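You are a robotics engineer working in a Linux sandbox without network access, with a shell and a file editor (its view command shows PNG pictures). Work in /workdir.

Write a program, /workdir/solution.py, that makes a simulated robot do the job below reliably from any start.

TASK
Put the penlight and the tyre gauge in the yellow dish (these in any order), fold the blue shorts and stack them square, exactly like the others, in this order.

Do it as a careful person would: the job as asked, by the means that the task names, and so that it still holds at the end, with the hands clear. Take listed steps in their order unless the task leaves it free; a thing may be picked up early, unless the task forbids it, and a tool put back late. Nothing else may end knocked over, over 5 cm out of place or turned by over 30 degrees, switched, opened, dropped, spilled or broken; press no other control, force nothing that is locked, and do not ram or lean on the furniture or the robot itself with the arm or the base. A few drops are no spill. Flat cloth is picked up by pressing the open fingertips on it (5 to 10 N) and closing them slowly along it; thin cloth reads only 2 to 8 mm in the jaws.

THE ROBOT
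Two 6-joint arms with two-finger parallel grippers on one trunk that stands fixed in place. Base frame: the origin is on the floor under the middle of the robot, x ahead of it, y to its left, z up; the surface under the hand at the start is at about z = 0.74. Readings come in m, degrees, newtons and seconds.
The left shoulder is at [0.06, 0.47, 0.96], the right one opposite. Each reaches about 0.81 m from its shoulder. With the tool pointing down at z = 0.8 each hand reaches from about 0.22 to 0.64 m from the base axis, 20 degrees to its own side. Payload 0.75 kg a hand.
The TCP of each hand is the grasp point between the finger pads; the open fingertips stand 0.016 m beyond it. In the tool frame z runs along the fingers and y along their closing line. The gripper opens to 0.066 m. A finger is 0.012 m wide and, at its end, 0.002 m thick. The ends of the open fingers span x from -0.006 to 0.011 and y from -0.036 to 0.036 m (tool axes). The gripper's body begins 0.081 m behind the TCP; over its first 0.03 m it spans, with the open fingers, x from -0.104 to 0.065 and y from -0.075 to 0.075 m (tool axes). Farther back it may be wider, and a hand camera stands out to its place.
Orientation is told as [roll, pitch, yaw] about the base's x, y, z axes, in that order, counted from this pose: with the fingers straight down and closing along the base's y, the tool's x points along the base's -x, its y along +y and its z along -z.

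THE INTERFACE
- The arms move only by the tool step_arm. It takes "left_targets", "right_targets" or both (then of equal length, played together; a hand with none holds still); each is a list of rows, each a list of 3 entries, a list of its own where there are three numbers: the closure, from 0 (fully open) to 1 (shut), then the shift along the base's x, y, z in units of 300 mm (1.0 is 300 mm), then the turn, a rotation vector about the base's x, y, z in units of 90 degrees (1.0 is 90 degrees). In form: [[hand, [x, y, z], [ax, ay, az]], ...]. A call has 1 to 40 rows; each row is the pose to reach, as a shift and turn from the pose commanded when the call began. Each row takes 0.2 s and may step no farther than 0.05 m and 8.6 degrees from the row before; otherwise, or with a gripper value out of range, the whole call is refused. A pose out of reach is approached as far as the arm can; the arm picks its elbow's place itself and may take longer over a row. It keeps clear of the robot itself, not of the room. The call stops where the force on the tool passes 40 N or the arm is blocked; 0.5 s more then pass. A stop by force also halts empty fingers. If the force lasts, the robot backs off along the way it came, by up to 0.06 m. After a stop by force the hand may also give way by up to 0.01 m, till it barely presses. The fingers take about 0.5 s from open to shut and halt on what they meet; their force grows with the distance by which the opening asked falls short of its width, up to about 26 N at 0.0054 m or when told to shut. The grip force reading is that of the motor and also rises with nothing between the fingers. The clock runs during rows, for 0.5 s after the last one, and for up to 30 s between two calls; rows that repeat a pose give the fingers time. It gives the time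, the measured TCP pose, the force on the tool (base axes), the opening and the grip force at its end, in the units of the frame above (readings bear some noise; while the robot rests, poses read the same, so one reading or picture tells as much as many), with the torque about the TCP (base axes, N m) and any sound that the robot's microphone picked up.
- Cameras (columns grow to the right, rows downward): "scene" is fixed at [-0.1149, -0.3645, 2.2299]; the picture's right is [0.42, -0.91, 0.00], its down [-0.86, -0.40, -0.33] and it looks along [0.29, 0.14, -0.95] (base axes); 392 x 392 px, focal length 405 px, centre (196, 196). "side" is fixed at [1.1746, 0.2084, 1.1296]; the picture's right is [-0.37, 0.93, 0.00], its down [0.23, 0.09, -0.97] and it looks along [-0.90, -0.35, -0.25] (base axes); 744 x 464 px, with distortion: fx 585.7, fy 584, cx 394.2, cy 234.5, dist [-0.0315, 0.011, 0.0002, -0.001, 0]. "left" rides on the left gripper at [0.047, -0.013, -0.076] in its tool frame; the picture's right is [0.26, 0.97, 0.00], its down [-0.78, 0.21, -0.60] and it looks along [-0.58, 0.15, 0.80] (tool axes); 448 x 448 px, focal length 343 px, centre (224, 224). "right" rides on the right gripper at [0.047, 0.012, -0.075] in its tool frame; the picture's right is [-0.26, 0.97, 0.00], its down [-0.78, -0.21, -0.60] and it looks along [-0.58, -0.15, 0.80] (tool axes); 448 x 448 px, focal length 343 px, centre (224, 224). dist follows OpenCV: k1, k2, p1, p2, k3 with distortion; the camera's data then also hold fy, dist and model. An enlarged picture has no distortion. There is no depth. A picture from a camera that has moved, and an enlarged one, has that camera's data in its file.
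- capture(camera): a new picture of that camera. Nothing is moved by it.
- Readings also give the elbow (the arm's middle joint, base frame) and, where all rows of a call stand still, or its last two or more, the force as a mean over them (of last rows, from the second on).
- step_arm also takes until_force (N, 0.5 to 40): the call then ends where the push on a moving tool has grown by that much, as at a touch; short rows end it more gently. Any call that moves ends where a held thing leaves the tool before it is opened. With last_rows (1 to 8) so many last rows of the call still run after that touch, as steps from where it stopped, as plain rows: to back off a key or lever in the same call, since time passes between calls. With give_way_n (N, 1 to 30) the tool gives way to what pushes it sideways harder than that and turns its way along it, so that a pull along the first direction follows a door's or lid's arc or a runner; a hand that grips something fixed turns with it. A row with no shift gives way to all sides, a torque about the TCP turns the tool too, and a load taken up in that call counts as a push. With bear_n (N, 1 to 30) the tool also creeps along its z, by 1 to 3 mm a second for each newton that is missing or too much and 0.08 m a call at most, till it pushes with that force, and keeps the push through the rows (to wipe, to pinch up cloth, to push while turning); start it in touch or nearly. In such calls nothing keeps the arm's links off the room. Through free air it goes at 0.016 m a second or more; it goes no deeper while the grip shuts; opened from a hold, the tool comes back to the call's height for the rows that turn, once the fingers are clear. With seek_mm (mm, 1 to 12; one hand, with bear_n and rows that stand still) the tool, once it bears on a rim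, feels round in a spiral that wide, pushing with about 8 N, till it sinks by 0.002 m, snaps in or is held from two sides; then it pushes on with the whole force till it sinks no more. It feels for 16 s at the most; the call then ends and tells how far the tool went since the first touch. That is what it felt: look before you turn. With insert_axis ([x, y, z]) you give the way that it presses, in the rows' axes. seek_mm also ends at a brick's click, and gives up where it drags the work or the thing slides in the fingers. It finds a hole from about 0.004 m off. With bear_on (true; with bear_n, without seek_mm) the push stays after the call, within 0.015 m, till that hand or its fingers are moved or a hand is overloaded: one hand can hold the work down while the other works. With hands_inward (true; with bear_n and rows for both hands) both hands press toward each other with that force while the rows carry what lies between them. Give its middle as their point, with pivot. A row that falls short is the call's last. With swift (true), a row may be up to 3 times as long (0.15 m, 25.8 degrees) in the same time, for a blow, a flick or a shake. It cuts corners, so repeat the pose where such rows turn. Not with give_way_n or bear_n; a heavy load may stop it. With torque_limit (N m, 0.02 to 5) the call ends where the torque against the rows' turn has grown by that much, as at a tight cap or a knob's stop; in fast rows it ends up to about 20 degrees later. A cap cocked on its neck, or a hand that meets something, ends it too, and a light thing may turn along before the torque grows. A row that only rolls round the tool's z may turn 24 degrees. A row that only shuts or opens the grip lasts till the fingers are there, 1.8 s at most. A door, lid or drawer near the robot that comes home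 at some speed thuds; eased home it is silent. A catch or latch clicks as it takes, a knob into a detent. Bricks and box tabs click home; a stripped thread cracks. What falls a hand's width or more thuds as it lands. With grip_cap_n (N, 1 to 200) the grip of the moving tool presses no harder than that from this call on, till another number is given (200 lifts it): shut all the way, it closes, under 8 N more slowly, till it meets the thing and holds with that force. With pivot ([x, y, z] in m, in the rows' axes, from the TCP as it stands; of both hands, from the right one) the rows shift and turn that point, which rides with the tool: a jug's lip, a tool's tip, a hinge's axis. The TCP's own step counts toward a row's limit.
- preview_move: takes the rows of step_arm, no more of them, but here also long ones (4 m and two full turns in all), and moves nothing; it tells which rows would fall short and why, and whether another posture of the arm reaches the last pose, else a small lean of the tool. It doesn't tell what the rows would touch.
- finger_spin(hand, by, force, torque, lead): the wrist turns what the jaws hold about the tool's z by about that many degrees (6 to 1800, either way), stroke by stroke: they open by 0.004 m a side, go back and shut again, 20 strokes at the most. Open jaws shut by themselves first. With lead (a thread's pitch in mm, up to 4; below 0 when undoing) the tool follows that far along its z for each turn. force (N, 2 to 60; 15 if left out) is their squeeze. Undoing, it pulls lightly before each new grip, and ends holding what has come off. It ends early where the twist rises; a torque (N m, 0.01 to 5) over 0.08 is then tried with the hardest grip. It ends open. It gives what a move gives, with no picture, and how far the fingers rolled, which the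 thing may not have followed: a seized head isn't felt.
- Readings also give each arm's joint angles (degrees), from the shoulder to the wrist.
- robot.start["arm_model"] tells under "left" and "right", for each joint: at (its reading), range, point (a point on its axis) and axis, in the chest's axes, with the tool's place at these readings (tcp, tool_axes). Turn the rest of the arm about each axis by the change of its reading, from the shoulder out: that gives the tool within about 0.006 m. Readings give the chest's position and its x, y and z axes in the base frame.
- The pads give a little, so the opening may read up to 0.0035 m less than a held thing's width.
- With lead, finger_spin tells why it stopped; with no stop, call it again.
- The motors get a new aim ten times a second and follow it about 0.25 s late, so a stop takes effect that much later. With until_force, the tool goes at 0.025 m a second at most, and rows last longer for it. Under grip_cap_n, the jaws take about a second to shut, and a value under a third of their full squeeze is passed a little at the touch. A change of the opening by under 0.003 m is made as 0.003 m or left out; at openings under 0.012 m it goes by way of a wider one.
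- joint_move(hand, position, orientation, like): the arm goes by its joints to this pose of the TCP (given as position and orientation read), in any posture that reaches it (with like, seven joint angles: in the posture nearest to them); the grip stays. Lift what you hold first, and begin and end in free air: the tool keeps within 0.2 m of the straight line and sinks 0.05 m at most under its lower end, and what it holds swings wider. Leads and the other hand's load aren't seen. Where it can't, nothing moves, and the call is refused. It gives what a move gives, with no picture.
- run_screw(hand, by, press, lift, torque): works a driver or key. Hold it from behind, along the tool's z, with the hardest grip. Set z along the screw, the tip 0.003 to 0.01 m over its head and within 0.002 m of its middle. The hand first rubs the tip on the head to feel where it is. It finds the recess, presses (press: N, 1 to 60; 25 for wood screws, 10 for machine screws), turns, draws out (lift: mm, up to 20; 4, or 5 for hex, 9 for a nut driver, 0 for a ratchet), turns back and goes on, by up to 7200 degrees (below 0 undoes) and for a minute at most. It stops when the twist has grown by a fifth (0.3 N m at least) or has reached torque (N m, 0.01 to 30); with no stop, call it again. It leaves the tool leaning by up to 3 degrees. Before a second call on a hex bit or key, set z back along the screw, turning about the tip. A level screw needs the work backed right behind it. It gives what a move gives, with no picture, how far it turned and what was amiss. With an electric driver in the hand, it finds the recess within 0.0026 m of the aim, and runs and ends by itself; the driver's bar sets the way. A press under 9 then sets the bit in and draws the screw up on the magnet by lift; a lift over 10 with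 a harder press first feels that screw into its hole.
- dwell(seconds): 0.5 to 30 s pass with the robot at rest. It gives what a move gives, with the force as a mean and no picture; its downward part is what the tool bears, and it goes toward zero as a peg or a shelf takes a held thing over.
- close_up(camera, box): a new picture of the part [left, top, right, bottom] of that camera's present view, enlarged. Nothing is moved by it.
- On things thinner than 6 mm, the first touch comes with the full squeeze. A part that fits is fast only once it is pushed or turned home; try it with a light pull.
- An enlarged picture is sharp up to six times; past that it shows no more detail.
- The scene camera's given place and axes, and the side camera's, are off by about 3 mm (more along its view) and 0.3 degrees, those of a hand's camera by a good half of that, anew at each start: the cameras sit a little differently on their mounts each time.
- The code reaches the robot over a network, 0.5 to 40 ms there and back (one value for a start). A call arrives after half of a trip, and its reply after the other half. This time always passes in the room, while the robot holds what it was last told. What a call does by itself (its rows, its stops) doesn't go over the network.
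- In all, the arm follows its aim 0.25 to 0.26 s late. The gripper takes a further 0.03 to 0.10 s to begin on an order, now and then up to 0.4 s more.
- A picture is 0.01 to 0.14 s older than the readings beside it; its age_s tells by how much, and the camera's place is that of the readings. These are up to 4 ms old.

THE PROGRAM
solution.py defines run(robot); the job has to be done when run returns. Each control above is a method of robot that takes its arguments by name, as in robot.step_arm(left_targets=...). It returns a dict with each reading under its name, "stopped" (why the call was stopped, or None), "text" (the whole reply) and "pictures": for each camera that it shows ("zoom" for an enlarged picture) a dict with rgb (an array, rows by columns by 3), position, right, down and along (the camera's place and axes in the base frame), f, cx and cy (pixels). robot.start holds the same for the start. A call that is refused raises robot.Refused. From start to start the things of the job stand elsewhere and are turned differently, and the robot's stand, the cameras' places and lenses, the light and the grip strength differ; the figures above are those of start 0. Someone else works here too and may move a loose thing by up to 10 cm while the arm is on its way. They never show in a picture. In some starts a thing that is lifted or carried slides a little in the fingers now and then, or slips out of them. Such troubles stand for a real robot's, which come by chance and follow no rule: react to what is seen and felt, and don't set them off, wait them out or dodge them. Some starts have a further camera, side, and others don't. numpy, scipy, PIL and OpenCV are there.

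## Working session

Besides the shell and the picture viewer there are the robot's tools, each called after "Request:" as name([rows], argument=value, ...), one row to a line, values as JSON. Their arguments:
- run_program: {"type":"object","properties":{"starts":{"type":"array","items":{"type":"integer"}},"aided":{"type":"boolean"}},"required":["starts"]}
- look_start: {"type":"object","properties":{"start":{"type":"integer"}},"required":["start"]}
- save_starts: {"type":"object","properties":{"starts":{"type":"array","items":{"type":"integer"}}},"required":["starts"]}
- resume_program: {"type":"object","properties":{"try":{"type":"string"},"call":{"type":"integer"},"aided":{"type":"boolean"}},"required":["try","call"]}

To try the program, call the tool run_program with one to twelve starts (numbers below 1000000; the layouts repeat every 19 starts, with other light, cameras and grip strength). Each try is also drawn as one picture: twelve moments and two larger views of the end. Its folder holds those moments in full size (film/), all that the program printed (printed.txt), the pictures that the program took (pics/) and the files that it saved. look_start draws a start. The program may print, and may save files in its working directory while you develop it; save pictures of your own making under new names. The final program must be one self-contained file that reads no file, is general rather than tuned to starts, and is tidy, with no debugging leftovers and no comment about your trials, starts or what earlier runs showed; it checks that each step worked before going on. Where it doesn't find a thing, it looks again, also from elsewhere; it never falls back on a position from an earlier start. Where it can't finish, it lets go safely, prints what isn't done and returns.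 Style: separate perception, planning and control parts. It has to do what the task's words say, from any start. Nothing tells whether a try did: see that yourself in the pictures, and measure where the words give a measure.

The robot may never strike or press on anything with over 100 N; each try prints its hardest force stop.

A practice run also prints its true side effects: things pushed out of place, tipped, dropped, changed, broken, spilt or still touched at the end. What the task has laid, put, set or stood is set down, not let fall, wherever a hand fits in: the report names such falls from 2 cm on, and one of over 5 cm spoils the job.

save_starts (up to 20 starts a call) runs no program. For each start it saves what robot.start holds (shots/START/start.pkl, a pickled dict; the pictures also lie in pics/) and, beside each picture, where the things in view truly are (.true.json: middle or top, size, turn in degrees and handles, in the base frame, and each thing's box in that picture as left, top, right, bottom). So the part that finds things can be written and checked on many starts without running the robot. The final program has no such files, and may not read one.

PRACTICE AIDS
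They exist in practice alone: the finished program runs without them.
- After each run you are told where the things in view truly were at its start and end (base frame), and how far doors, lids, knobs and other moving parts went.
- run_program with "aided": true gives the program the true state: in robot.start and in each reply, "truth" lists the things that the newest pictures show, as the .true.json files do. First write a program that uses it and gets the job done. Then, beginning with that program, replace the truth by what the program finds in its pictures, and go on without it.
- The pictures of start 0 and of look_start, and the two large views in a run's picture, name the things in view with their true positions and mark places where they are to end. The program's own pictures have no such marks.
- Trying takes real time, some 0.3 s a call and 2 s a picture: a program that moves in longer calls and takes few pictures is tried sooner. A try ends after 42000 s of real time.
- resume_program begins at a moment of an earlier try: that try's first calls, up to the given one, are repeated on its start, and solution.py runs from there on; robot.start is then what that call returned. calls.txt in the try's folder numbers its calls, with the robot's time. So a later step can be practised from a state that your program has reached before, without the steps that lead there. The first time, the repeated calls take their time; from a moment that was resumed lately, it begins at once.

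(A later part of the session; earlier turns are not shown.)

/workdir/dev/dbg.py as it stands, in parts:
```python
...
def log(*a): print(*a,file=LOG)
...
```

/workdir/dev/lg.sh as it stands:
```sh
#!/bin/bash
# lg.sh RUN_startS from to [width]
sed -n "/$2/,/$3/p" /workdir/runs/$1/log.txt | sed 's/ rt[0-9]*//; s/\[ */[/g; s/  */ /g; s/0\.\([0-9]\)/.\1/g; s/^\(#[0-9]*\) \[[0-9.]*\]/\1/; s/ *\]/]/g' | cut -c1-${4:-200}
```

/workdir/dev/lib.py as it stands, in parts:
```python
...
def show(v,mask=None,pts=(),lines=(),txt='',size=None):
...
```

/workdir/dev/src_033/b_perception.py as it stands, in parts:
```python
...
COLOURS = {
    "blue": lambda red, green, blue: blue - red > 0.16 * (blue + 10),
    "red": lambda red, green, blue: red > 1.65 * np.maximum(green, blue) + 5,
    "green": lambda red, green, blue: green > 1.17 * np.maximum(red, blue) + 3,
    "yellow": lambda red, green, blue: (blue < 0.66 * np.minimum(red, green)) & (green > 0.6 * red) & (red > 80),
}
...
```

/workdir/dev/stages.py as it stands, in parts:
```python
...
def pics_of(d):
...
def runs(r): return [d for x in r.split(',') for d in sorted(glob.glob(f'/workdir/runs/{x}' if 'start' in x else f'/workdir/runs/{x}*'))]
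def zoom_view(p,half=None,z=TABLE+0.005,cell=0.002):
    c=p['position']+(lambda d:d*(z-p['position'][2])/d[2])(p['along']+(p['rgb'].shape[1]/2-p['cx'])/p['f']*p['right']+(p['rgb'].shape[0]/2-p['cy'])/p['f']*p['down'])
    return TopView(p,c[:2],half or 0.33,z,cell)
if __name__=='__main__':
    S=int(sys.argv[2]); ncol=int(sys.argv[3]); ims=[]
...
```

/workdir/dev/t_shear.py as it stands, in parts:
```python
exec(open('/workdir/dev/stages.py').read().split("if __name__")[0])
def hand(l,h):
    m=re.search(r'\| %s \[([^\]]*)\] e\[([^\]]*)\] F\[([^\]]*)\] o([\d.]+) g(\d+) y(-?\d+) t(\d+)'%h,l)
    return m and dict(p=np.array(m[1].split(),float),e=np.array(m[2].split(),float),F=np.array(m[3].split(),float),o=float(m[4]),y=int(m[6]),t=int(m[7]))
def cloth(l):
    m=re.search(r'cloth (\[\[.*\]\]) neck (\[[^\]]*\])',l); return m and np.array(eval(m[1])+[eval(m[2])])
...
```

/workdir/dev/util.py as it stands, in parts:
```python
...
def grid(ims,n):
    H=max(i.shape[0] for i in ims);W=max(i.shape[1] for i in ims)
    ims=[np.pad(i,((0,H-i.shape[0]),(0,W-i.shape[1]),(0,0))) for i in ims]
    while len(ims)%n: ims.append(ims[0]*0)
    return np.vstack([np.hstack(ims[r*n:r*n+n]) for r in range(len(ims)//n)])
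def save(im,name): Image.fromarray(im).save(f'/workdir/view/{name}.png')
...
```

```bash
cd /workdir && cat > dev/t_chain.py <<'EOF'
exec(open('/workdir/dev/t_shear.py').read().split("for d in runs")[0])
for d in runs(sys.argv[1]):
    L=open(d+'/log.txt').read().split('\n'); on=False; out=''; P={}; C=None
    for i,l in enumerate(L):
        if l.startswith('STAGE chain'): on=True; out+='\n  chain:'
        if l.startswith(('STAGE lay','SETBACK')) and on: on=False; out+=' '+l[:14]
        for h in 'lr':
            H=hand(l,h)
            if H: P[h]=H
        if not on: continue
        c=cloth(l)
        if c is not None: C=c
        if 'farthest_tip' in l:
            m=re.search(r'\(\[([^\]]*)\]',l)
            hold=max('lr',key=lambda h:P[h]['p'][2])
            if m:
                t=np.array(eval('['+m[1]+']')); k=np.argmin(np.linalg.norm(C[:4,:2]-t,axis=1)); out+=f" ({hold}{P[hold]['p'][2]-.74:.2f} y{t[1]:.2f} {'ABCD'[k]}{np.linalg.norm(C[k,:2]-t)*100:.0f}z{(C[k,2]-.74)*100:.0f})"
            else: out+=f" ({hold}{P[hold]['p'][2]-.74:.2f} -)"
        if '= span' in l:
            c=cloth(L[i+1]); 
            if c is not None:
                w=[(lambda dd:'ABCD'[np.argmin(dd)]+f'{dd.min()*100:.0f}')(np.linalg.norm(c[:4]-P[h]['p'],axis=1)) for h in 'lr']; out+=f" => {l.split()[-1]} {w[0]}-{w[1]} o{P['l']['o']*1000:.1f},{P['r']['o']*1000:.1f}\n        "
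    if out: print(d.split('start')[1],out)
EOF
python3 dev/t_chain.py 033
```

```text
152 
  chain: (l0.55 y0.26 A2z8) (l0.47 -) (l0.39 y0.15 A3z0) (l0.31 y0.02 A2z0) => 0.465 C21-A2 o2.2,3.1
         (r0.56 y-0.03 B7z0) => 0.694 B6-A1 o3.1,3.1
         => 0.333 C0-D2 o3.1,3.6
         STAGE lay
154 
  chain: (l0.54 y0.22 A8z29) (l0.47 y0.24 A8z21) (l0.38 y0.24 A8z12) (l0.30 y0.21 A11z3) (l0.54 y0.22 A7z29) (l0.47 y0.23 A7z21) (l0.38 y0.24 A7z12) (l0.30 y0.22 A12z3) (l0.54 y0.21 A6z29) (l0.46 y0.23 A7z20) (l0.38 y0.23 A7z12) (l0.31 y0.23 A12z3) (l0.54 y0.21 A6z28) (l0.46 y0.23 A7z20) (l0.38 y0.23 A7z12) (l0.30 y0.23 A12z3) (l0.54 y0.21 A6z28) (l0.46 y0.23 A6z20) (l0.38 y0.23 A7z12) (l0.31 y0.23 B12z1) (l0.54 y0.20 A6z28) (l0.47 y0.22 A6z20) (l0.39 y0.23 A7z12) (l0.30 y0.24 A4z2) (l0.54 y0.23 A4z28) (l0.47 y0.24 A4z20) (l0.38 y0.23 A5z12) (l0.31 y0.24 A5z2) (l0.54 y0.25 A4z28) (l0.47 y0.24 A4z20) (l0.39 -) (l0.30 y0.24 A3z2) SETBACK the le
  chain: (l0.54 y0.22 B3z22) (l0.47 y0.25 B3z14) (l0.38 y0.22 B2z6) (l0.30 y0.16 B1z1) (l0.55 y0.20 B3z22)
156 
  chain: (l0.54 y0.23 A7z20) (l0.47 y0.22 A10z12) (l0.39 y0.21 A12z4) (l0.31 y0.19 B11z0) (l0.54 y0.23 A9z20) (l0.46 y0.23 A11z12) (l0.39 y0.21 A13z4) (l0.30 y0.19 B11z0) (l0.54 y0.23 A9z20) (l0.46 y0.22 A11z12) (l0.39 y0.21 A13z4) (l0.30 y0.20 B11z0) (l0.54 y0.24 A8z20) (l0.47 y0.23 A11z12) (l0.39 y0.22 A13z4) (l0.30 y0.19 A12z0) (l0.54 y0.24 A7z19) (l0.47 y0.23 A10z11) (l0.39 y0.22 A12z3) (l0.31 y0.20 A5z1) (l0.54 y0.24 A7z19) (l0.46 y0.24 A11z10) (l0.39 y0.21 A13z2) (l0.31 y0.19 A5z1) (l0.54 y0.25 A7z17) (l0.46 y0.25 A10z9) (l0.38 y0.22 A13z2) (l0.30 y0.19 A5z1) (l0.55 y0.25 A8z17) (l0.46 y0.25 A10z9) (l0.39 y0.22 A13z1) (l0.31 y0.20 A5z1) SETBACK the le
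  chain: (l0.54 y0.25 A8z17) (l0.47 y0.25 A11z9) (l0.39 y0.23 A13z1) (l0.31 y0.19 A6z1) (l0.54 y0.25 A9z17) (l0.47 y0.24 A11z9) (l0.39 y0.23 A14z1) (l0.31 y0.19 A6z1) (l0.54 y0.25 A9z17) (l0.47 y0.24 A12z9) (l0.39 y0.22 A15z1) (l0.31 y0.20 A6z1)
159 
  chain: (l0.54 y0.25 B4z6) (l0.46 y0.16 B5z0) (l0.38 y0.05 B4z1) => 0.483 C17-B3 o2.3,2.5
         (r0.55 y-0.03 A3z0) => 0.68 A2-B2 o3.2,2.3
         => 0.353 D1-C2 o3.1,4.5
         STAGE lay
  chain: (l0.54 -) (l0.46 y0.24 B5z0) (l0.38 y0.13 B2z1) (l0.30 y0.03 B1z1) => 0.454 C18-B1 o3.4,2.9
         (r0.55 y-0.07 A2z1) => 0.619 D11-B1 o4.9,2.7
         (l0.54 y0.13 B1z1) (l0.46 y0.04 B1z1) => 0.62 D11-B1 o4.7,3.1
         (r0.55 y-0.04 A10z0) => 0.623 A10-B1 o4.0,3.1
         (l0.54 y0.20 C14z5) (l0.46 y0.07 B11z0) => 0.563 A11-B12 o3.8,3.6
         (r0.55 y-0.12 A5z0) (r0.55 y-0.11 A5z0) (r0.55 y-0.12 A5z0) SETBACK the le
  chain: (r0.55 y-0.12 A5z0) (r0.47 y0.05 A5z0)
160 
  chain: (l0.54 -) (l0.46 -) (l0.38 y0.25 A7z3) (l0.30 y0.22 A1z1) (l0.54 -) (l0.46 -) (l0.38 -) (l0.30 y0.21 A1z1) (l0.54 -) (l0.46 -) (l0.38 -) (l0.30 y0.21 A1z1) (l0.54 -) (l0.46 -) (l0.38 y0.26 A4z2) (l0.30 y0.21 A1z1) (l0.54 -) (l0.46 -) (l0.38 y0.25 A5z2) (l0.30 y0.20 A1z1) (l0.54 -) (l0.46 -) (l0.38 -) (l0.30 y0.20 A1z1) (l0.54 -) (l0.46 -) (l0.38 y0.25 A4z2) (l0.30 y0.20 A1z1) (l0.54 -) (l0.46 -) (l0.38 -) (l0.30 y0.20 A1z1) SETBACK the le
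  chain: (l0.54 -) (l0.46 -) (l0.38 y0.26 A5z2) (l0.30 y0.20 A1z1) (l0.54 -) (l0.46 -) (l0.38 y0.25 A5z2) (l0.30 y0.20 A1z1) (l0.54 -)
162 
  chain: (l0.55 y0.17 B14z21) (l0.47 y0.19 B15z13) (l0.39 y0.20 B15z6) (l0.31 y0.20 A11z1) (l0.55 y0.21 A11z18) (l0.47 y0.22 A10z10) (l0.39 y0.22 A12z2) (l0.31 y0.22 A0z1) (l0.54 y0.21 A11z18) (l0.46 y0.22 A11z10) (l0.39 y0.21 A10z2) (l0.30 y0.21 A0z1) (l0.55 y0.21 A11z18) (l0.47 y0.22 A10z10) (l0.39 y0.22 A10z2) (l0.31 y0.22 A1z1) (l0.54 y0.21 A10z18) (l0.47 y0.22 A9z10) (l0.38 y0.21 A9z1) (l0.30 y0.21 A0z1) (l0.54 y0.21 A11z17) (l0.46 y0.20 A9z9) (l0.39 y0.22 A10z2) (l0.30 y0.20 A1z1) (l0.55 y0.21 A11z18) (l0.47 y0.22 A10z9) (l0.39 y0.22 A11z1) (l0.30 y0.20 A1z1) (l0.55 y0.21 A11z17) (l0.47 y0.22 A11z9) (l0.39 y0.22 A11z1) (l0.31 y0.21 A1z1) SETBACK the le
  chain: (l0.54 y0.20 A13z17) (l0.47 y0.22 A13z9) (l0.39 y0.20 A11z1) (l0.31 y0.20 B12z0) (l0.55 y0.20 B15z21) (l0.47 y0.21 A10z9) (l0.39 y0.21 A11z0) (l0.30 y0.22 B12z0) (l0.54 y0.21 B15z21) (l0.47 y0.22 A12z8) (l0.39 y0.21 B14z5) (l0.31 y0.20 B12z0)
165 
  chain: (l0.55 -) (l0.47 -) (l0.39 y0.18 B5z-3) (l0.31 y0.10 B3z-10) (l0.55 -) (l0.47 y0.24 B5z-1) (l0.39 y0.11 B2z-0) (l0.31 y0.02 B3z-3) (l0.55 -) (l0.47 y0.22 B4z-0) (l0.39 y0.11 B4z-1) (l0.31 y0.01 B2z-1) (l0.55 -) (l0.47 y0.23 B5z0) (l0.39 y0.12 B4z-1) (l0.31 y-0.00 B4z-1) => 0.413 D20-B5 o2.3,3.6
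         (r0.55 y-0.12 A7z-3) (r0.47 y-0.01 A6z-11) (r0.39 y0.05 D5z0) => 0.563 D5-B5 o3.4,3.7
         (l0.55 y0.17 B3z0) (l0.47 y0.05 B3z0) => 0.608 D5-B3 o3.5,2.4
         (r0.55 y-0.02 A1z1) (r0.55 y-0.04 A0z1) SETBACK the le
  chain: (r0.55 y-0.11 A3z0) (r0.55 y-0.08 A1z0) (r0.55 y-0.09 A3z0) (r0.55 y-0.08 A2z0) (r0.55 y-0.07 A1z0) (r0.55 y-0.06 A1z0) (r0.55 y-0.08 A1z0) (r0.55 y-0.08 A1z0) SETBACK the le
  chain: (r0.55 y-0.08 A0z0) (r0.55 y-0.04 A0z0) (r0.55 y-0.05 A0z0) (r0.55 y-0.04 A0z1) (r0.55 y-0.05 A0z1) (r0.55 y-0.05 A0z1) (r0.55 y-0.05 A0z1) (r0.55 y-0.05 A0z1) SETBACK the le
  chain: (r0.55 y-0.08 A0z0) (r0.55 y-0.04 A1z0) (r0.55 y-0.05 A0z0) (r0.55 y-0.04 A1z0) (r0.55 y-0.04 A0z0) (r0.55 y-0.03 A1z0) => 0.733 A2-B2 o2.4,2.2
         => 0.316 D1-C4 o3.9,8.3
         STAGE lay
166 
  chain: (l0.55 y0.20 C6z40) (l0.47 y0.18 C5z32) (l0.39 y0.07 B1z0) => 0.47 D18-B3 o4.7,3.4
         (r0.55 y-0.11 D1z1) => 0.59 D1-B3 o4.7,3.4
         (l0.54 y0.17 B4z0) (l0.47 y0.00 B1z0) => 0.616 D1-B2 o4.7,3.4
         (r0.55 y-0.06 D3z1) => 0.624 D6-B2 o2.8,3.4
         (l0.55 y0.11 B2z0) (l0.55 y0.13 B2z0) (l0.47 y-0.01 B1z0) => 0.64 D6-B2 o2.8,3.4
         SETBACK the wa
  chain: (l0.55 y0.09 B2z0) => 0.661 A4-B2 o3.7,4.7
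         => 0.342 D0-C1 o3.7,2.5
         STAGE lay
167 
  chain: (l0.54 -) (l0.47 y0.25 A6z18) (l0.38 y0.22 C8z14) (l0.30 y0.21 C10z6) (l0.54 -) (l0.46 y0.25 B7z17) (l0.39 y0.22 A10z9) (l0.30 y0.21 C11z6) (l0.54 -) (l0.47 y0.25 B8z17) (l0.38 y0.23 B10z8)
168 
  chain: (l0.54 -) (l0.46 -) (l0.39 y0.22 A3z0) (l0.31 y0.10 A2z1) => 0.404 C21-A1 o2.9,8.6
         (r0.55 y0.00 C9z1) => 0.647 B16-A2 o3.7,9.0
         (l0.55 y0.14 A1z1) (l0.47 y-0.02 A2z1) => 0.619 B17-A1 o3.4,3.0
        
170 
  chain: (l0.55 -) (l0.47 y0.25 B4z9) (l0.39 y0.22 B1z1) (l0.31 y0.11 A1z2) => 0.411 C21-A1 o3.1,3.1
         (r0.55 y-0.04 B6z0) => 0.625 C11-A1 o3.5,3.3
         (l0.55 y0.12 A3z2) (l0.47 y0.01 A1z1) => 0.619 C11-A2 o3.3,2.6
         (r0.55 y-0.05 B2z0) => 0.602 C5-A2 o4.8,2.4
         (l0.55 y0.15 A1z1)
```

```bash
cd /workdir && dev/lg.sh 033_start165 '^#1 ' 'SETBACK' 200 | head -60; echo; dev/lg.sh 033_start154 '^#1 ' 'STAGE room' 200 | head -80
```

```text
#1 park<__init__ | l [.112 .729 1.007] e[2 -1 7] F[0 0 2] o.066 g0 y45 t1 | r [.113 -.732 1.008] e[3 -2 8] F[1 -4 1] o.066 g0 y-45 t2
#2 capture scene cloth [[.609, .426, .745], [.74, .422, .745], [.748, .526, .75], [.603, .566, .746]] neck [.701, .483, .745] open .18 top .859
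#3 capture scene
#4 capture scene
#5 close_up scene
 = find_tray Box(F([.639 .476] -5.5) .298x.222)
#6 capture scene
#7 close_up scene
 = pile F([.581 -.118] -13.5)
#8 close_up scene
 = find_thing penlight Box(F([.424 .523] 74.1) .068x.028)
#9 close_up scene
 = find_thing dish Box(F([.415 -.371] -9.0) .152x.102)
#10 close_up scene
 = find_thing tyre gauge Box(F([.363 .384] 66.0) .071x.030)
#11 hover<pick_up | l [.418 .5 .821] e[1 1 5] F[2 0 1] o.0516 g0 y74 t1
#12 capture left
 = find_thing penlight Box(F([.427 .529] 76.0) .067x.025)
#13 lower<pick_up | l [.42 .524 .786] e[-5 -4 0] F[-4 -1 0] o.0516 g0 y74 t1
#14 lower<pick_up | l [.428 .53 .79] e[-4 -3 -2] F[-3 -2 1] o.0516 g0 y74 t1
#15 lower<pick_up | l [.43 .53 .765] e[-1 -1 2] F[0 1 2] o.0516 g0 y74 t1
#16 lower<pick_up | l [.429 .53 .76] e[1 1 3] F[2 0 2] o.0516 g0 y74 t1
#17 lower<pick_up | l [.427 .528 .757] e[2 1 4] F[2 1 7] o.0516 g0 y74 t1
#18 lower<pick_up | l [.427 .528 .756] e[2 1 1] F[4 0 8] o.0514 g0 y74 t1
#19 shut<pick_up | l [.422 .53 .756] e[-3 2 0] F[-3 2 10] o.0229 g25 y74 t1
#20 pick_up<put_in_dish | l [.417 .528 .794] e[-9 0 -11] F[1 0 -4] o.0229 g26 y74 t2
#21 set_down<put_in_dish | l [.384 -.015 .795] e[-1 4 -6] F[-4 7 0] o.0229 g26 y-90 t4
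#22 lower<set_down | l [.385 -.018 .794] e[-1 5 -6] F[-4 7 -1] o.0229 g26 y-90 t4
#23 lower<set_down | l [.386 -.019 .767] e[-1 4 -2] F[-1 0 0] o.024 g0 y-90 t4
#24 lower<set_down | l [.386 -.019 .762] e[-1 4 -1] F[0 1 1] o.0 g4 y-90 t4
 joints left [55.4, 61.3, .0, 46.2, 3.0, 69.7, -35.5]
 >> stopped in row 1 (left hand): the held thing left the tool; the commanded pose is now the measured one
#25 let_go<set_down | l [.386 -.019 .762] e[0 0 0] F[0 1 -1] o.025 g0 y-90 t4
#26 withdraw<let_go | l [.385 -.015 .832] e[-2 -1 -20] F[-1 2 -1] o.025 g0 y-90 t3
#27 park<look_from_above | l [.111 .727 1.012] e[1 -3 12] F[1 2 1] o.025 g0 y45 t1
#28 close_up scene
 = find_thing penlight None
#29 view_by_hand<look_by_hand | r [.468 -.167 1.056] e[83 -152 -4] F[-4 -3 -1] o.066 g0 y-7 t10
 joints right [33.8, 46.5, .0, 18.0, 8.4, 121.7, 44.3]
 >> right hand OOR: row 21 (row 21: joint 5 at its end (1 is at the shoulder); short by .043 m and 3.0 degrees)
#30 capture right
 = find_thing penlight None
#31 park<look_from_above | r [.108 -.728 1.] e[-2 2 0] F[2 -3 1] o.066 g0 y-45 t2
#32 close_up scene
 = find_thing penlight None
#33 close_up scene
 = find_thing penlight None
#34 close_up scene
 = find_thing penlight None
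#35 close_up scene
 = find_thing penlight None
#36 close_up scene
 = find_thing penlight None
#37 close_up scene
 = find_thing penlight None
#38 view_by_hand<look_by_hand | l [.406 .509 1.151] e[-14 49 -8] F[-5 0 -4] o.0658 g0 y5 t16
 joints left [-5.1, 11.7, .0, 58.3, -2.8, 125.4, -1.8]
 >> left hand OOR: row 11 (row 11: joint 5 at its end (1 is at the shoulder); short by .024 m and 2.0 degrees)
#39 capture left
 = find_thing penlight None

#1 park<__init__ | l [.111 .729 1.002] e[1 -1 2] F[1 -1 1] o.0659 g0 y45 t0 | r [.11 -.731 1.008] e[0 -1 8] F[1 -3 0] o.0659 g0 y-45 t2
#2 capture scene cloth [[.632, .37, .745], [.762, .375, .745], [.764, .48, .75], [.617, .51, .746]] neck [.72, .434, .745] open .18 top .859
#3 capture scene
#4 capture scene
#5 close_up scene
 = find_tray Box(F([.654 .424] -1.9) .292x.221)
#6 capture scene
#7 close_up scene
 = pile F([.527 -.229] .6)
#8 close_up scene
 = find_thing penlight Box(F([.45 .469] 8.5) .070x.027)
#9 close_up scene
 = find_thing dish Box(F([.407 -.365] -9.0) .150x.102)
#10 close_up scene
 = find_thing tyre gauge Box(F([.39 .486] 72.3) .069x.028)
#11 hover<pick_up | l [.444 .447 .822] e[-1 3 6] F[1 0 1] o.0519 g0 y80 t1
#12 capture left
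 = find_thing penlight Box(F([.461 .466] 72.5) .069x.025)
#13 lower<pick_up | l [.456 .462 .786] e[-6 -1 2] F[-3 1 0] o.0519 g0 y80 t1
#14 lower<pick_up | l [.463 .466 .789] e[-4 -1 0] F[-3 -1 1] o.0519 g0 y80 t1
#15 lower<pick_up | l [.464 .466 .764] e[-1 -1 4] F[1 0 2] o.0519 g0 y80 t1
#16 lower<pick_up | l [.461 .466 .759] e[0 0 4] F[1 1 1] o.0519 g0 y80 t1
#17 lower<pick_up | l [.461 .466 .758] e[0 0 6] F[-2 0 10] o.0523 g0 y80 t1
#18 lower<pick_up | l [.461 .466 .758] e[0 0 3] F[-2 1 9] o.0521 g0 y80 t1
#19 shut<pick_up | l [.46 .467 .757] e[-1 0 2] F[1 0 9] o.0231 g20 y80 t1
#20 pick_up<put_in_dish | l [.452 .467 .79] e[-9 0 -15] F[0 -1 -2] o.0231 g20 y81 t3
#21 set_down<put_in_dish | l [.379 -.013 .796] e[-2 6 -5] F[-4 5 0] o.0229 g20 y-90 t4
#22 lower<set_down | l [.382 -.02 .794] e[-1 5 -5] F[-4 7 1] o.0229 g20 y-90 t4
#23 lower<set_down | l [.382 -.021 .768] e[0 3 -1] F[0 0 1] o.0229 g20 y-90 t4
#24 lower<set_down | l [.381 -.019 .761] e[0 3 -2] F[0 -1 0] o.0229 g20 y-90 t4
#25 let_go<set_down | l [.38 -.018 .759] e[-1 4 -4] F[1 -1 2] o.0479 g0 y-90 t4
#26 withdraw<let_go | l [.375 -.011 .82] e[-6 6 -33] F[0 -1 -1] o.0479 g0 y-90 t3
#27 park<look_from_above | l [.112 .732 .995] e[2 2 -5] F[1 3 -1] o.0479 g0 y45 t1
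#28 close_up scene
 = find_thing penlight Box(F([.361 -.019] -9.0) .066x.026)
#29 close_up scene
 = find_thing dish Box(F([.407 -.365] -9.0) .150x.102)
#30 close_up scene
 = find_thing tyre gauge Box(F([.39 .486] 71.6) .069x.029)
#31 hover<pick_up | r [.362 -.048 .829] e[0 -4 13] F[-1 -1 0] o.0521 g0 y90 t2
#32 capture right
 = find_thing penlight Box(F([.374 -.027] -86.6) .063x.025)
#33 lower<pick_up | r [.371 -.03 .788] e[-3 -8 10] F[-2 -5 1] o.0521 g0 y90 t2
#34 lower<pick_up | r [.375 -.024 .789] e[-2 -5 8] F[-3 -5 2] o.0521 g0 y90 t2
#35 lower<pick_up | r [.375 -.025 .788] e[-2 -3 6] F[2 2 1] o.0521 g0 y90 t2
#36 lower<pick_up | r [.375 -.024 .768] e[-2 0 12] F[0 0 1] o.0521 g0 y90 t2
#37 lower<pick_up | r [.373 -.028 .761] e[-3 -1 11] F[1 1 0] o.0521 g0 y90 t2
#38 lower<pick_up | r [.374 -.028 .758] e[-3 -3 14] F[-6 -7 8] o.0514 g0 y90 t2
#39 lower<pick_up | r [.374 -.028 .758] e[-3 -3 11] F[-5 -6 5] o.0514 g0 y90 t2
#40 shut<pick_up | r [.375 -.029 .758] e[-2 -3 10] F[-4 -3 2] o.0237 g20 y90 t2
#41 pick_up<put_in_dish | r [.371 -.034 .78] e[-6 -9 -17] F[1 1 -3] o.0237 g20 y90 t4
#42 lay_in<put_in_dish | r [.387 -.363 .848] e[-3 1 4] F[1 -1 0] o.0 g15 y90 t5
 joints right [19.7, 13.6, .0, 115.9, -3.5, 55.1, -68.3]
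 >> heard: thud
 >> stopped in row 11 (right hand): the held thing left the tool; the commanded pose is now the measured one
#43 let_go<lay_in | r [.387 -.363 .848] e[0 0 0] F[0 1 0] o.008 g0 y90 t5
#44 withdraw<let_go | r [.389 -.36 .927] e[-2 -2 -10] F[1 0 -1] o.008 g0 y90 t7
#45 park<look_from_above | r [.115 -.728 .997] e[5 2 -3] F[1 -1 -1] o.008 g0 y-45 t1
#46 close_up scene
 = find_thing penlight Box(F([.405 -.353] -7.0) .066x.027)
#47 close_up scene
 = find_thing dish Box(F([.409 -.367] -87.7) .152x.104)
#48 close_up scene
 = find_thing tyre gauge Box(F([.39 .486] 71.6) .069x.029)
#49 close_up scene
 = find_thing tyre gauge Box(F([.39 .486] 71.6) .069x.029)
#50 close_up scene
 = find_thing dish Box(F([.409 -.367] -87.7) .152x.104)
#51 close_up scene
 = find_thing penlight Box(F([.404 -.352] -7.3) .068x.027)
#52 hover<pick_up | l [.384 .466 .816] e[1 4 0] F[0 0 0] o.0508 g0 y71 t1
#53 capture left
 = find_thing tyre gauge Box(F([.398 .48] 63.4) .066x.026)
#54 lower<pick_up | l [.393 .477 .788] e[-4 0 -2] F[-3 0 1] o.0508 g0 y72 t0
#55 lower<pick_up | l [.401 .481 .791] e[-2 0 -3] F[-3 0 0] o.0508 g0 y72 t0
#56 lower<pick_up | l [.402 .481 .764] e[2 1 1] F[1 0 1] o.0508 g0 y72 t0
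#57 lower<pick_up | l [.399 .481 .758] e[2 2 1] F[1 0 6] o.051 g0 y72 t0
#58 lower<pick_up | l [.399 .481 .758] e[2 2 3] F[-2 1 15] o.0514 g0 y72 t1
#59 lower<pick_up | l [.399 .481 .758] e[2 2 0] F[-1 1 13] o.051 g0 y72 t1
#60 shut<pick_up | l [.391 .483 .757] e[-6 4 -1] F[-9 2 20] o.0252 g20 y72 t1
```

```bash
cd /workdir && ls runs/033_start154; cat runs/033_start154/printed.txt; for f in runs/0{19,2[0-9],3[0-9]}_*/log.txt; do awk -v f=$f '/STAGE room/{exit} /^#[0-9]+ \[/{last=$0} /left the tool/{print f, last}' $f; done | cut -c1-200; ls runs | cut -c1-3 | uniq -c | tail -16 | tr '\n' ' '
```

```text
calls.txt
film
film.png
log.txt
pics
printed.txt
solution.py
ERR KeyError('dev cap')
runs/019_start36/log.txt #21 [17.4 rt16] set_down<put_in_dish | l [0.363 0.233 0.91 ] e[ 74 253 104] F[0 1 0] o0.0 g26 y-54 t1
runs/019_start36/log.txt #38 [35.5 rt31] set_down<put_in_dish | l [0.317 0.11  0.809] e[ 28 130   3] F[-2  2  0] o0.0003 g0 y-65 t1
runs/019_start37/log.txt #61 [67.8 rt66] pick_up<put_in_dish | l [0.242 0.372 0.802] e[-8  2 -7] F[ 0  0 -1] o0.0 g20 y61 t16
runs/021_start47/log.txt #84 [93.9 rt85] lay_in<put_in_dish | r [ 0.277 -0.22   0.81 ] e[ -8 203   9] F[ 0 -1  0] o0.0008 g0 y90 t3
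runs/021_start54/log.txt #87 [96.1 rt88] lay_in<put_in_dish | r [ 0.298 -0.033  0.8  ] e[-38 428  -1] F[1 1 0] o0.0 g18 y90 t3
runs/022_start41/log.txt #19 [17.5 rt15] pick_up<put_in_dish | l [0.28  0.317 0.805] e[-8  5 -3] F[1 0 0] o0.0 g0 y-3 t1
runs/022_start41/log.txt #34 [34.9 rt28] set_down<put_in_dish | l [0.279 0.185 0.806] e[  4 205   5] F[ 0 -1  0] o0.0006 g0 y-30 t0
runs/022_start41/log.txt #68 [77.7 rt60] lay_in<put_in_dish | r [ 0.268 -0.042  0.785] e[ 18 482 -16] F[-1 -1  0] o0.0006 g0 y89 t3
runs/022_start43/log.txt #39 [47.4 rt39] lay_in<put_in_dish | r [ 0.257 -0.24   0.812] e[ 10 173  11] F[0 1 0] o0.0 g0 y89 t2
runs/024_start58/log.txt #37 [42.1 rt39] pick_up<put_in_dish | r [ 0.267 -0.028  0.783] e[ -5 -11 -13] F[ 0 -1 -3] o0.0068 g0 y90 t4
runs/024_start61/log.txt #85 [95.2 rt83] pick_up<put_in_dish | r [ 0.343 -0.029  0.797] e[ -6  -8 -14] F[-1 -2  0] o0.0 g26 y90 t4
runs/025_start85/log.txt #65 [68.6 rt57] set_down<put_in_dish | l [0.268 0.195 0.806] e[ -7 216   5] F[ 0  0 -1] o0.0004 g0 y-81 t1
runs/028_start111/log.txt #82 [91.0 rt101] lay_in<put_in_dish | r [ 0.288 -0.03   0.791] e[-51 444 -10] F[0 0 0] o0.0 g26 y91 t3
runs/033_start154/log.txt #42 [49.1 rt37] lay_in<put_in_dish | r [ 0.387 -0.363  0.848] e[-3  1  4] F[ 1 -1  0] o0.0 g15 y90 t5
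runs/033_start165/log.txt #24 [24.9 rt20] lower<set_down | l [ 0.386 -0.019  0.762] e[-1  4 -1] F[0 1 1] o0.0 g4 y-90 t4
      1 018      12 019      12 020      12 021      12 022       4 023      12 024      12 025       3 026       4 027      12 028       1 029       1 030      12 031      12 032      12 033 
```

```bash
cd /workdir && diff dev/src_032/d_things.py src/d_things.py; sed -n 20,30p src/a_plans.py; tail -5 runs/033_start154/calls.txt
```

```text
127,128d126
<     CARRY_HEIGHT = TABLE + 0.045
< 
171c169
<     def carry(self, hand, frame):
---
>     def carry(self, hand, frame, height=0.045):
173,176c171,173
<         arms = self.arms
<         point = at(frame.origin, self.CARRY_HEIGHT)
<         axes = arms.orient({hand: point}, {hand:
<                                          pinch_options(hand, point, frame.angle + 90, 0, tilt=tilt_of(arms.axes(hand)))})[hand]
---
>         arms, point = self.arms, at(frame.origin, TABLE + height)
>         options = pinch_options(hand, point, frame.angle + 90, 0, tilt=tilt_of(arms.axes(hand)))
>         axes = arms.orient({hand: point}, {hand: options})[hand]
179c176
<         poses = poses_along(hand, arms.aim[hand], goal, points, goal.position[2] + 0.005)
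---
>         poses = poses_along(hand, arms.aim[hand], goal, points, TABLE + 0.05 + FINGERTIP)
195c192
<             if not self.carry("right", Frame(dish.frame.world(offset), dish.frame.angle)):
---
>             if not self.carry("right", Frame(dish.frame.world(offset), dish.frame.angle), 0.088):
def relay_place(table, tray, neighbour):
    """A free place near the table's edge that both hands reach."""
    places = [np.array([max(table.near + x, 0.275), y]) for x in (0.06, 0.09, 0.12) for y in np.arange(-0.1, 0.06, 0.02)]

    def cost(place):
        crowding = 0.3 * (touches(tray, place, 0.06) + touches(neighbour, place, 0.06))
        return max(distance(place, SHOULDER["left"]), distance(place, SHOULDER["right"]) + 0.02) + crowding

    return Frame(min(places, key=cost), 90.0)


329 552.0 s step_arm
330 552.1 s close_up
331 555.7 s step_arm
332 558.3 s step_arm
333 558.3 s close_up
```

```bash
cd /workdir && for d in runs/03[123]_*; do echo -n "${d#runs/}: "; awk '/STAGE room/{exit} /refind_dish/{printf "%s ", ($3=="None"?"None":"ok")} /^#[0-9]+ \[/{match($0,/\[[0-9]+/); last=substr($0,RSTART+1,RLENGTH-1)} END{print last}' $d/log.txt; done
```

```text
031_start114: ok ok 106
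031_start115: ok ok 106
031_start116: ok ok 109
031_start117: ok ok 108
031_start118: ok ok 108
031_start119: ok ok 111
031_start122: ok ok 107
031_start123: ok ok 104
031_start125: ok ok 109
031_start127: ok ok 111
031_start130: ok ok 103
031_start132: ok ok 106
032_start133: ok ok 120
032_start134: ok ok 103
032_start135: ok ok 116
032_start137: ok ok 108
032_start138: ok ok 104
032_start140: ok ok 108
032_start141: ok ok 105
032_start142: ok ok 119
032_start144: ok ok 133
032_start145: ok ok 105
032_start146: ok ok 109
032_start151: ok ok ok 148
033_start152: ok ok 105
033_start154: ok 105
033_start155: ok ok 108
033_start156: ok ok 105
033_start159: ok ok 108
033_start160: ok ok 106
033_start162: ok ok 110
033_start165: 119
033_start166: ok ok 106
033_start167: ok ok 105
033_start168: ok ok 107
033_start170: ok ok 107
```

```bash
cd /workdir && dev/lg.sh 032_start151 '^#1 ' 'STAGE room' 160 | grep -B6 -A12 refind | head -90; grep -n "0.088\|dish" dev/p33.py | head
```

```text
#41 lower<pick_up | r [.279 -.01 .758] e[-3 -1 10] F[-1 -2 7] o.0522 g0 y90 t1
#42 lower<pick_up | r [.279 -.01 .758] e[-3 -1 7] F[-2 -3 5] o.052 g0 y90 t1
#43 shut<pick_up | r [.28 -.01 .758] e[-2 -2 7] F[-3 -4 2] o.0228 g29 y90 t1
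#44 pick_up<put_in_dish | r [.276 -.019 .783] e[-6 -11 -19] F[-1 -1 -2] o.0228 g29 y90 t4
#45 lay_in<put_in_dish | r [.254 -.621 .81] e[-3 5 9] F[-2 2 1] o.0226 g29 y-90 t4
#46 capture right
 = refind_dish F([.259 -.708] -84.0)
#47 lay_in<put_in_dish | r [.241 -.707 .809] e[-1 4 8] F[-2 4 0] o.0228 g30 y-84 t4
#48 capture right
 = refind_dish F([.261 -.794] -78.0)
#49 lay_in<put_in_dish | r [.242 -.791 .808] e[-2 7 7] F[-2 3 1] o.023 g29 y-78 t4
#50 capture right
 = refind_dish F([.279 -.876] -72.0)
#51 set_down<lay_in | r [.274 -.024 .804] e[-1 -5 3] F[-2 -5 -1] o.023 g29 y90 t4
#52 lower<set_down | r [.275 -.02 .794] e[-2 -7 3] F[-3 -5 1] o.023 g28 y90 t5
#53 lower<set_down | r [.277 -.015 .774] e[0 -2 13] F[0 -4 7] o.0224 g28 y90 t3
#54 lower<set_down | r [.277 -.015 .773] e[0 -2 10] F[-1 -3 6] o.0224 g29 y90 t3
#55 let_go<set_down | r [.276 -.016 .769] e[-1 -4 5] F[-1 -2 1] o.0472 g0 y90 t4
#56 withdraw<let_go | r [.276 -.017 .838] e[-2 -9 -16] F[0 -1 -2] o.0472 g0 y90 t7
#57 park<look_from_above | r [.111 -.732 1.004] e[1 -2 4] F[2 -3 0] o.0472 g0 y-45 t2
#58 close_up scene
 = find_thing penlight Box(F([.267 -.019] -82.9) .067x.027)
#59 close_up scene
 = find_thing dish None
#60 view_by_hand<look_by_hand | r [.278 -.624 1.067] e[-2 0 7] F[-3 1 -2] o.066 g0 y-1 t18
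83:sub('d_things.py','Frame(dish.frame.world(offset), dish.frame.angle)):','Frame(dish.frame.world(offset), dish.frame.angle), 0.088):')
```

```bash
cd /workdir && cat > dev/t_dish2.py <<'EOF'
exec(open('/workdir/dev/stages.py').read().split("if __name__")[0])
ims=[]
for d in runs(sys.argv[1]):
    for q in [q for q in pics_of(d) if q['cam']=='right' and 'refind_dish' in q['next']][:int(sys.argv[2])]:
        p=pic(q['file']); im=p['rgb'].copy(); ch=np.moveaxis(cv2.GaussianBlur(im.astype(np.float32),(0,0),1),-1,0); m=COLOURS['yellow'](*ch)
        im[m^ndimage.binary_erosion(m,iterations=2)]=(255,0,255); im=cv2.resize(im,(250,250),interpolation=cv2.INTER_AREA); cv2.putText(im,d.split('start')[1]+q['next'][16:50],(2,12),0,0.42,(255,0,0),1); ims.append(im)
save(grid(ims,6),'a')
EOF
python3 dev/t_dish2.py 031,032 1
```

```text
(no output)
```

View /workdir/view/a.png

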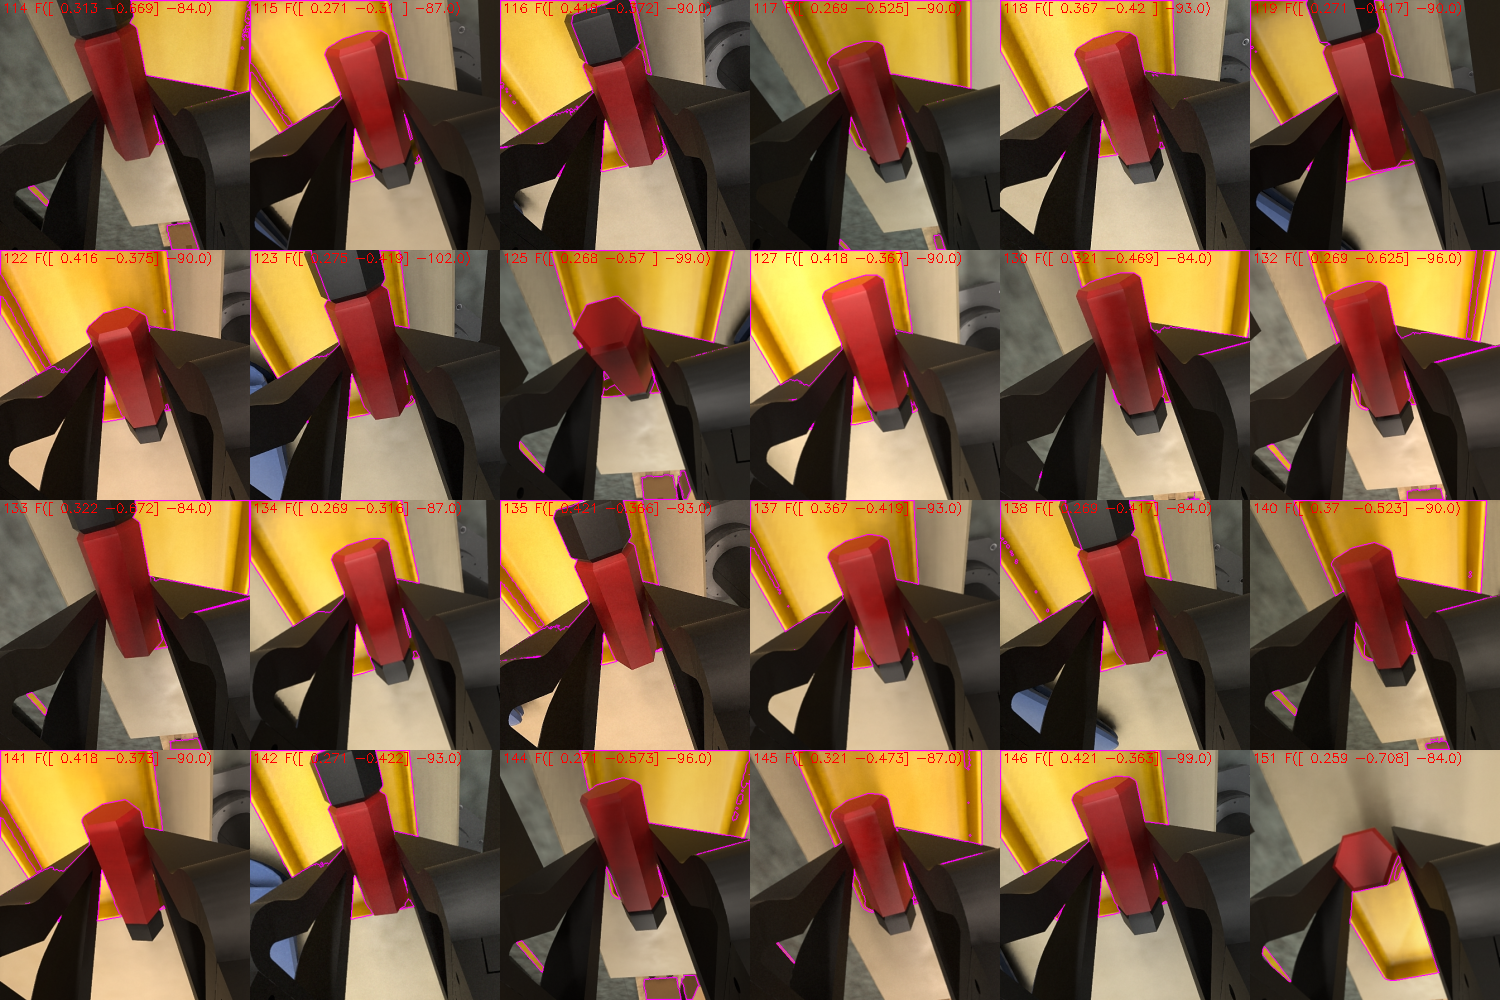

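```bash
cd /workdir && cat > dev/t_pack4.py <<'EOF'
exec(open('/workdir/dev/t_shear.py').read().split("for d in runs")[0])
ims=[]
for d in runs(sys.argv[1]):
    P=pics_of(d); L=open(d+'/log.txt').read().split('\n')
    for st,half in (('halved',0.28),('packed',0.2)):
        q=[q for q in P if q['stage']==st and q['cam']=='zoom']
        if not q: continue
        q=q[0]; c=cloth(q['line']); p=pic(q['file']); i=L.index(q['line']); pts=[*c[:,:2]] if c is not None else []
        if st=='halved':
            l=next(l for l in L[i:] if ' shut<' in l); pts.append(np.array([hand(l,h)['p'][:2] for h in 'lr']))
        else:
            l=next(l for l in L[i::-1] if hand(l,'l') and hand(l,'r')); pts.append(np.array([hand(l,h)['p'][:2] for h in 'lr']))
        ims.append(show(zoom_view(p,half,0.765,0.001),pts=pts,txt=d.split('start')[1],size=440))
save(grid(ims,4),'a')
EOF
python3 dev/t_pack4.py 033_start156,033_start160,033_start162,033_start167,033_start152,033_start155
```

```text
(no output)
```

View /workdir/view/a.png

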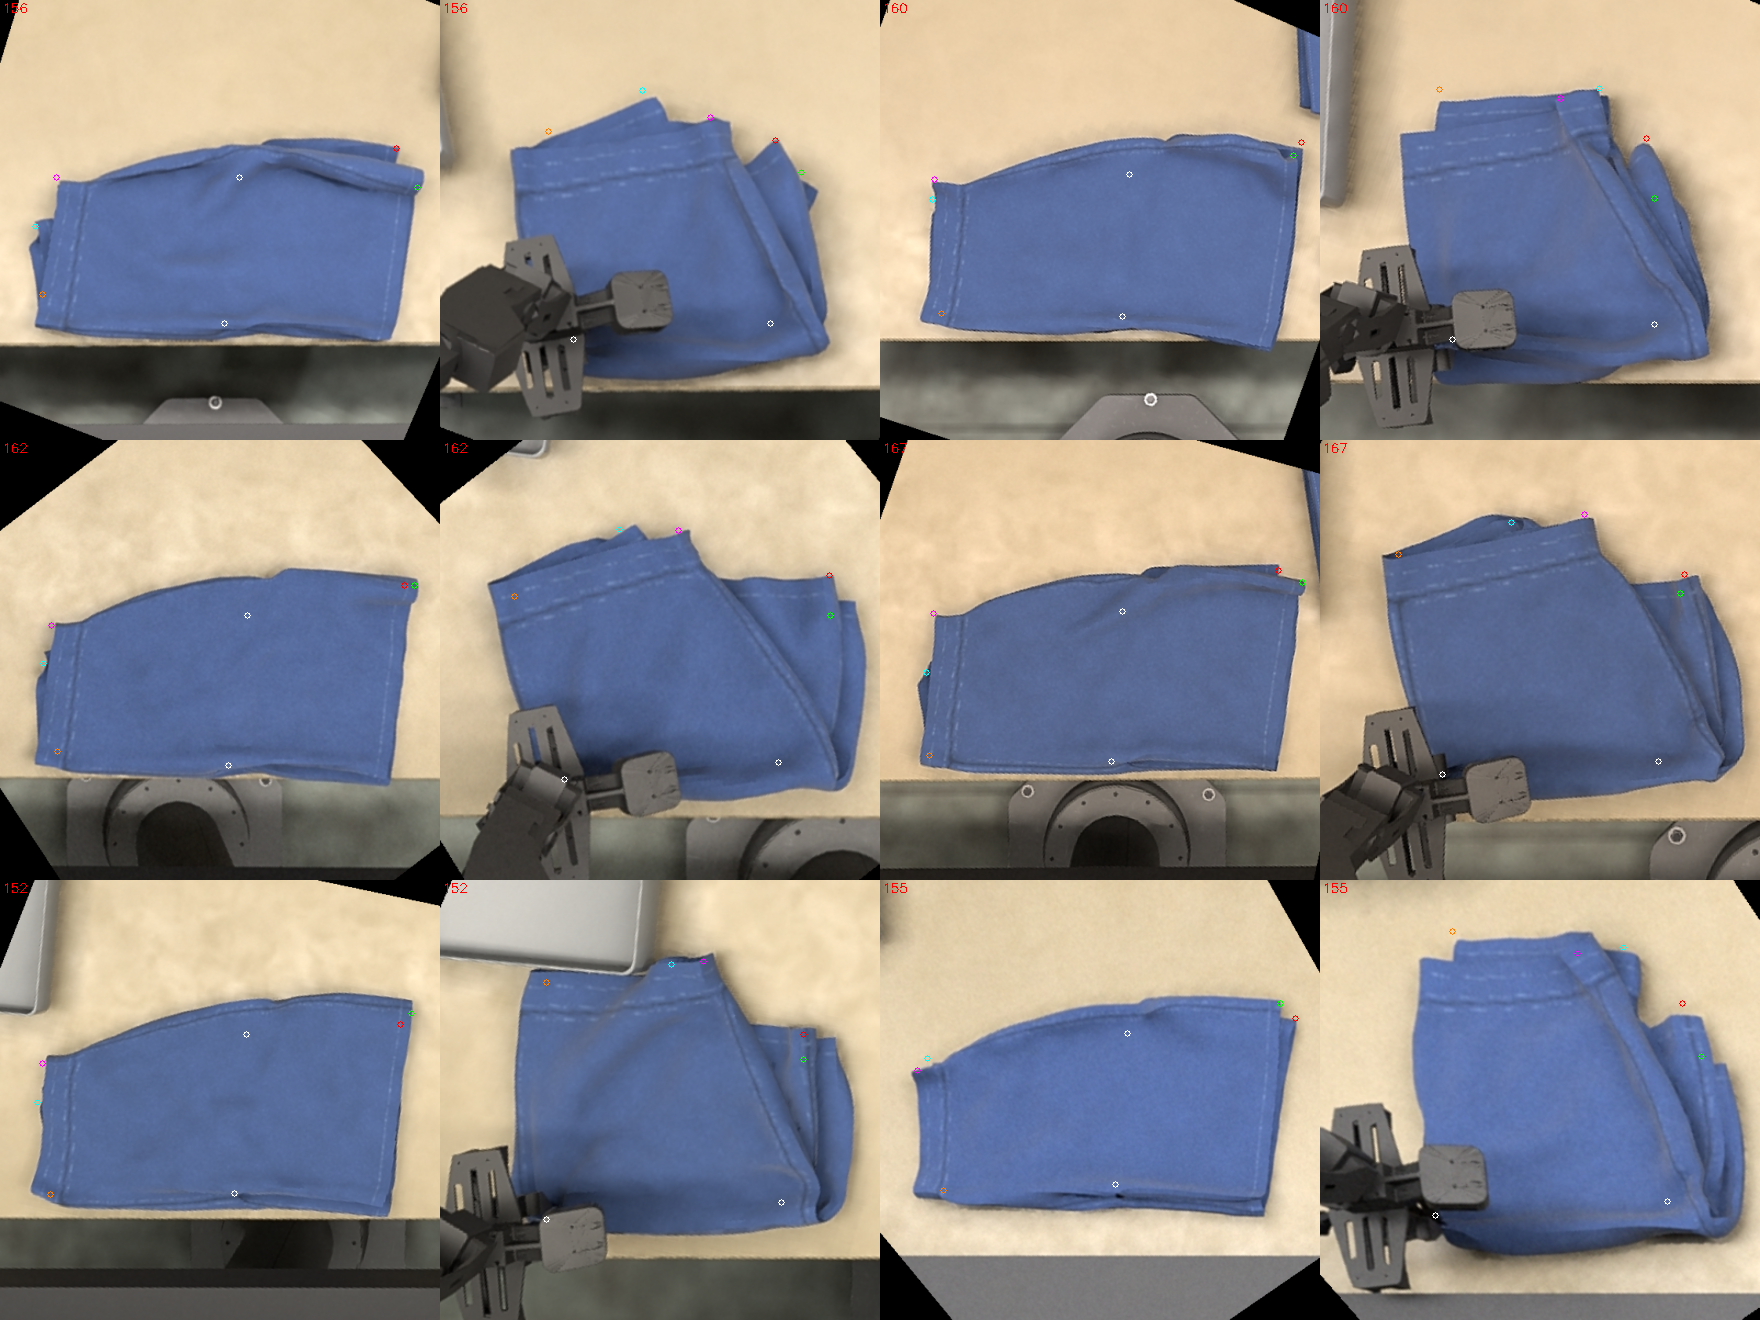

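```bash
cd /workdir && cat dev/t_pack3.py; python3 dev/t_pack3.py 033
```

```text
exec(open('/workdir/dev/stages.py').read().split("if __name__")[0])
import ast
ims=[]
def boxof(pts,a):
    f=Frame(np.zeros(2),a); l=f.local(pts); lo,hi=l.min(0),l.max(0); return Box(Frame(f.world((lo+hi)/2),a),*(hi-lo))
for d in runs(sys.argv[1]):
    P=pics_of(d); L=open(d+'/log.txt').read().split('\n')
    q=[x for x in P if 'measure_pack' in x['next']]
    if not q: continue
    q=q[0]; i=L.index(q['line']); l=[x for x in L[:i] if 'set_aside<' in x and x.count('|')==2][-1]
    hl,hr=[np.array([float(x) for x in s.split()]) for s in re.findall(r'\| \w \[([^\]]*)\]',l)]
    fr=frame_between({'left':hl,'right':hr}); v=TopView(pic(q['file']),fr.world((0.1,0)),0.26,TABLE+0.015,0.0015)
    cloth=largest_patch(v.coloured('blue')); pts=v.points[v.grown(v.grown(cloth,-0.004),0.004)]
    m=re.search(r'F\(\[(.*?)\] (\S+)\) (\S+)x([\d.]+)',q['next']); old=Box(Frame(np.array([float(x) for x in m[1].split()]),float(m[2])),float(m[3]),float(m[4]))
    corner=Frame(hl[:2],fr.angle).world((-0.008,0.022)); allp=np.vstack([pts,corner])
    bs=[boxof(allp,fr.angle+t) for t in np.arange(-10,10.1,0.5)]; new=min(bs,key=lambda b:b.length+b.width)
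    print(d[-3:],f'line {fr.angle:.1f} old {old.frame.angle:.1f} {old.length:.3f}x{old.width:.3f} hold {old.frame.local(hl)+(old.length/2,-old.width/2)} new {new.frame.angle:.1f} {new.length:.3f}x{new.width:.3f} hold {new.frame.local(hl)+(new.length/2,-new.width/2)}')
    ims.append(show(v,pts=[hl[:2],hr[:2],corner],lines=[b.frame.world(rectangle(b.length,b.width)) for b in (old,new)],txt=d[-3:],size=350))
    s=[x for x in P if x['stage']=='stacked' and x['cam']=='zoom']
    pl=[x for k,x in enumerate(L) if '= pile' in x and k>i and 'STAGE fetched' in L[k+1]]
    if s and pl:
        m=re.search(r'F\(\[(.*?)\] (\S+)\)',pl[0]); pf=Frame(np.array([float(x) for x in m[1].split()]),float(m[2]))
        v=TopView(pic(s[0]['file']),pf.world(PILE_MIDDLE),0.26,PILE_TOP+0.006,0.0015)
        k=next(k for k,x in enumerate(L) if 'release<lay_on_pile' in x); h=[np.array([float(x) for x in s.split()])[:2] for s in re.findall(r'\| \w \[([^\]]*)\]',L[k-1])]
        ims.append(show(v,pts=h,lines=[pf.world(STACK.frame.world(rectangle(STACK.length,STACK.width)))],txt=d[-3:],size=350))
    else: ims.append(ims[-1]*0)
save(grid(ims,4),'a')
152 line 4.3 old 0.0 0.254x0.314 hold [ 0.016 -0.037] new -2.2 0.255x0.311 hold [ 0.012 -0.038]
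154 line 3.6 old 12.0 0.302x0.305 hold [ 0.096 -0.026] new 12.6 0.302x0.304 hold [ 0.099 -0.026]
155 line 3.5 old 6.0 0.294x0.293 hold [ 0.043 -0.01 ] new 3.5 0.291x0.303 hold [ 0.039 -0.022]
156 line 4.8 old 7.0 0.257x0.275 hold [ 0.045 -0.04 ] new 5.3 0.257x0.275 hold [ 0.042 -0.043]
160 line 4.4 old 11.5 0.276x0.257 hold [ 0.06  -0.024] new 11.4 0.275x0.258 hold [ 0.059 -0.025]
162 line 4.7 old 0.0 0.249x0.342 hold [ 0.02  -0.068] new 0.2 0.249x0.343 hold [ 0.021 -0.069]
167 line 3.5 old 7.0 0.265x0.312 hold [ 0.038 -0.034] new 7.0 0.265x0.312 hold [ 0.038 -0.034]
168 line 4.3 old 11.0 0.281x0.294 hold [ 0.038 -0.034] new 11.3 0.281x0.294 hold [ 0.039 -0.034]
170 line 4.7 old 3.0 0.264x0.313 hold [ 0.019 -0.049] new 4.7 0.266x0.311 hold [ 0.024 -0.045]
```

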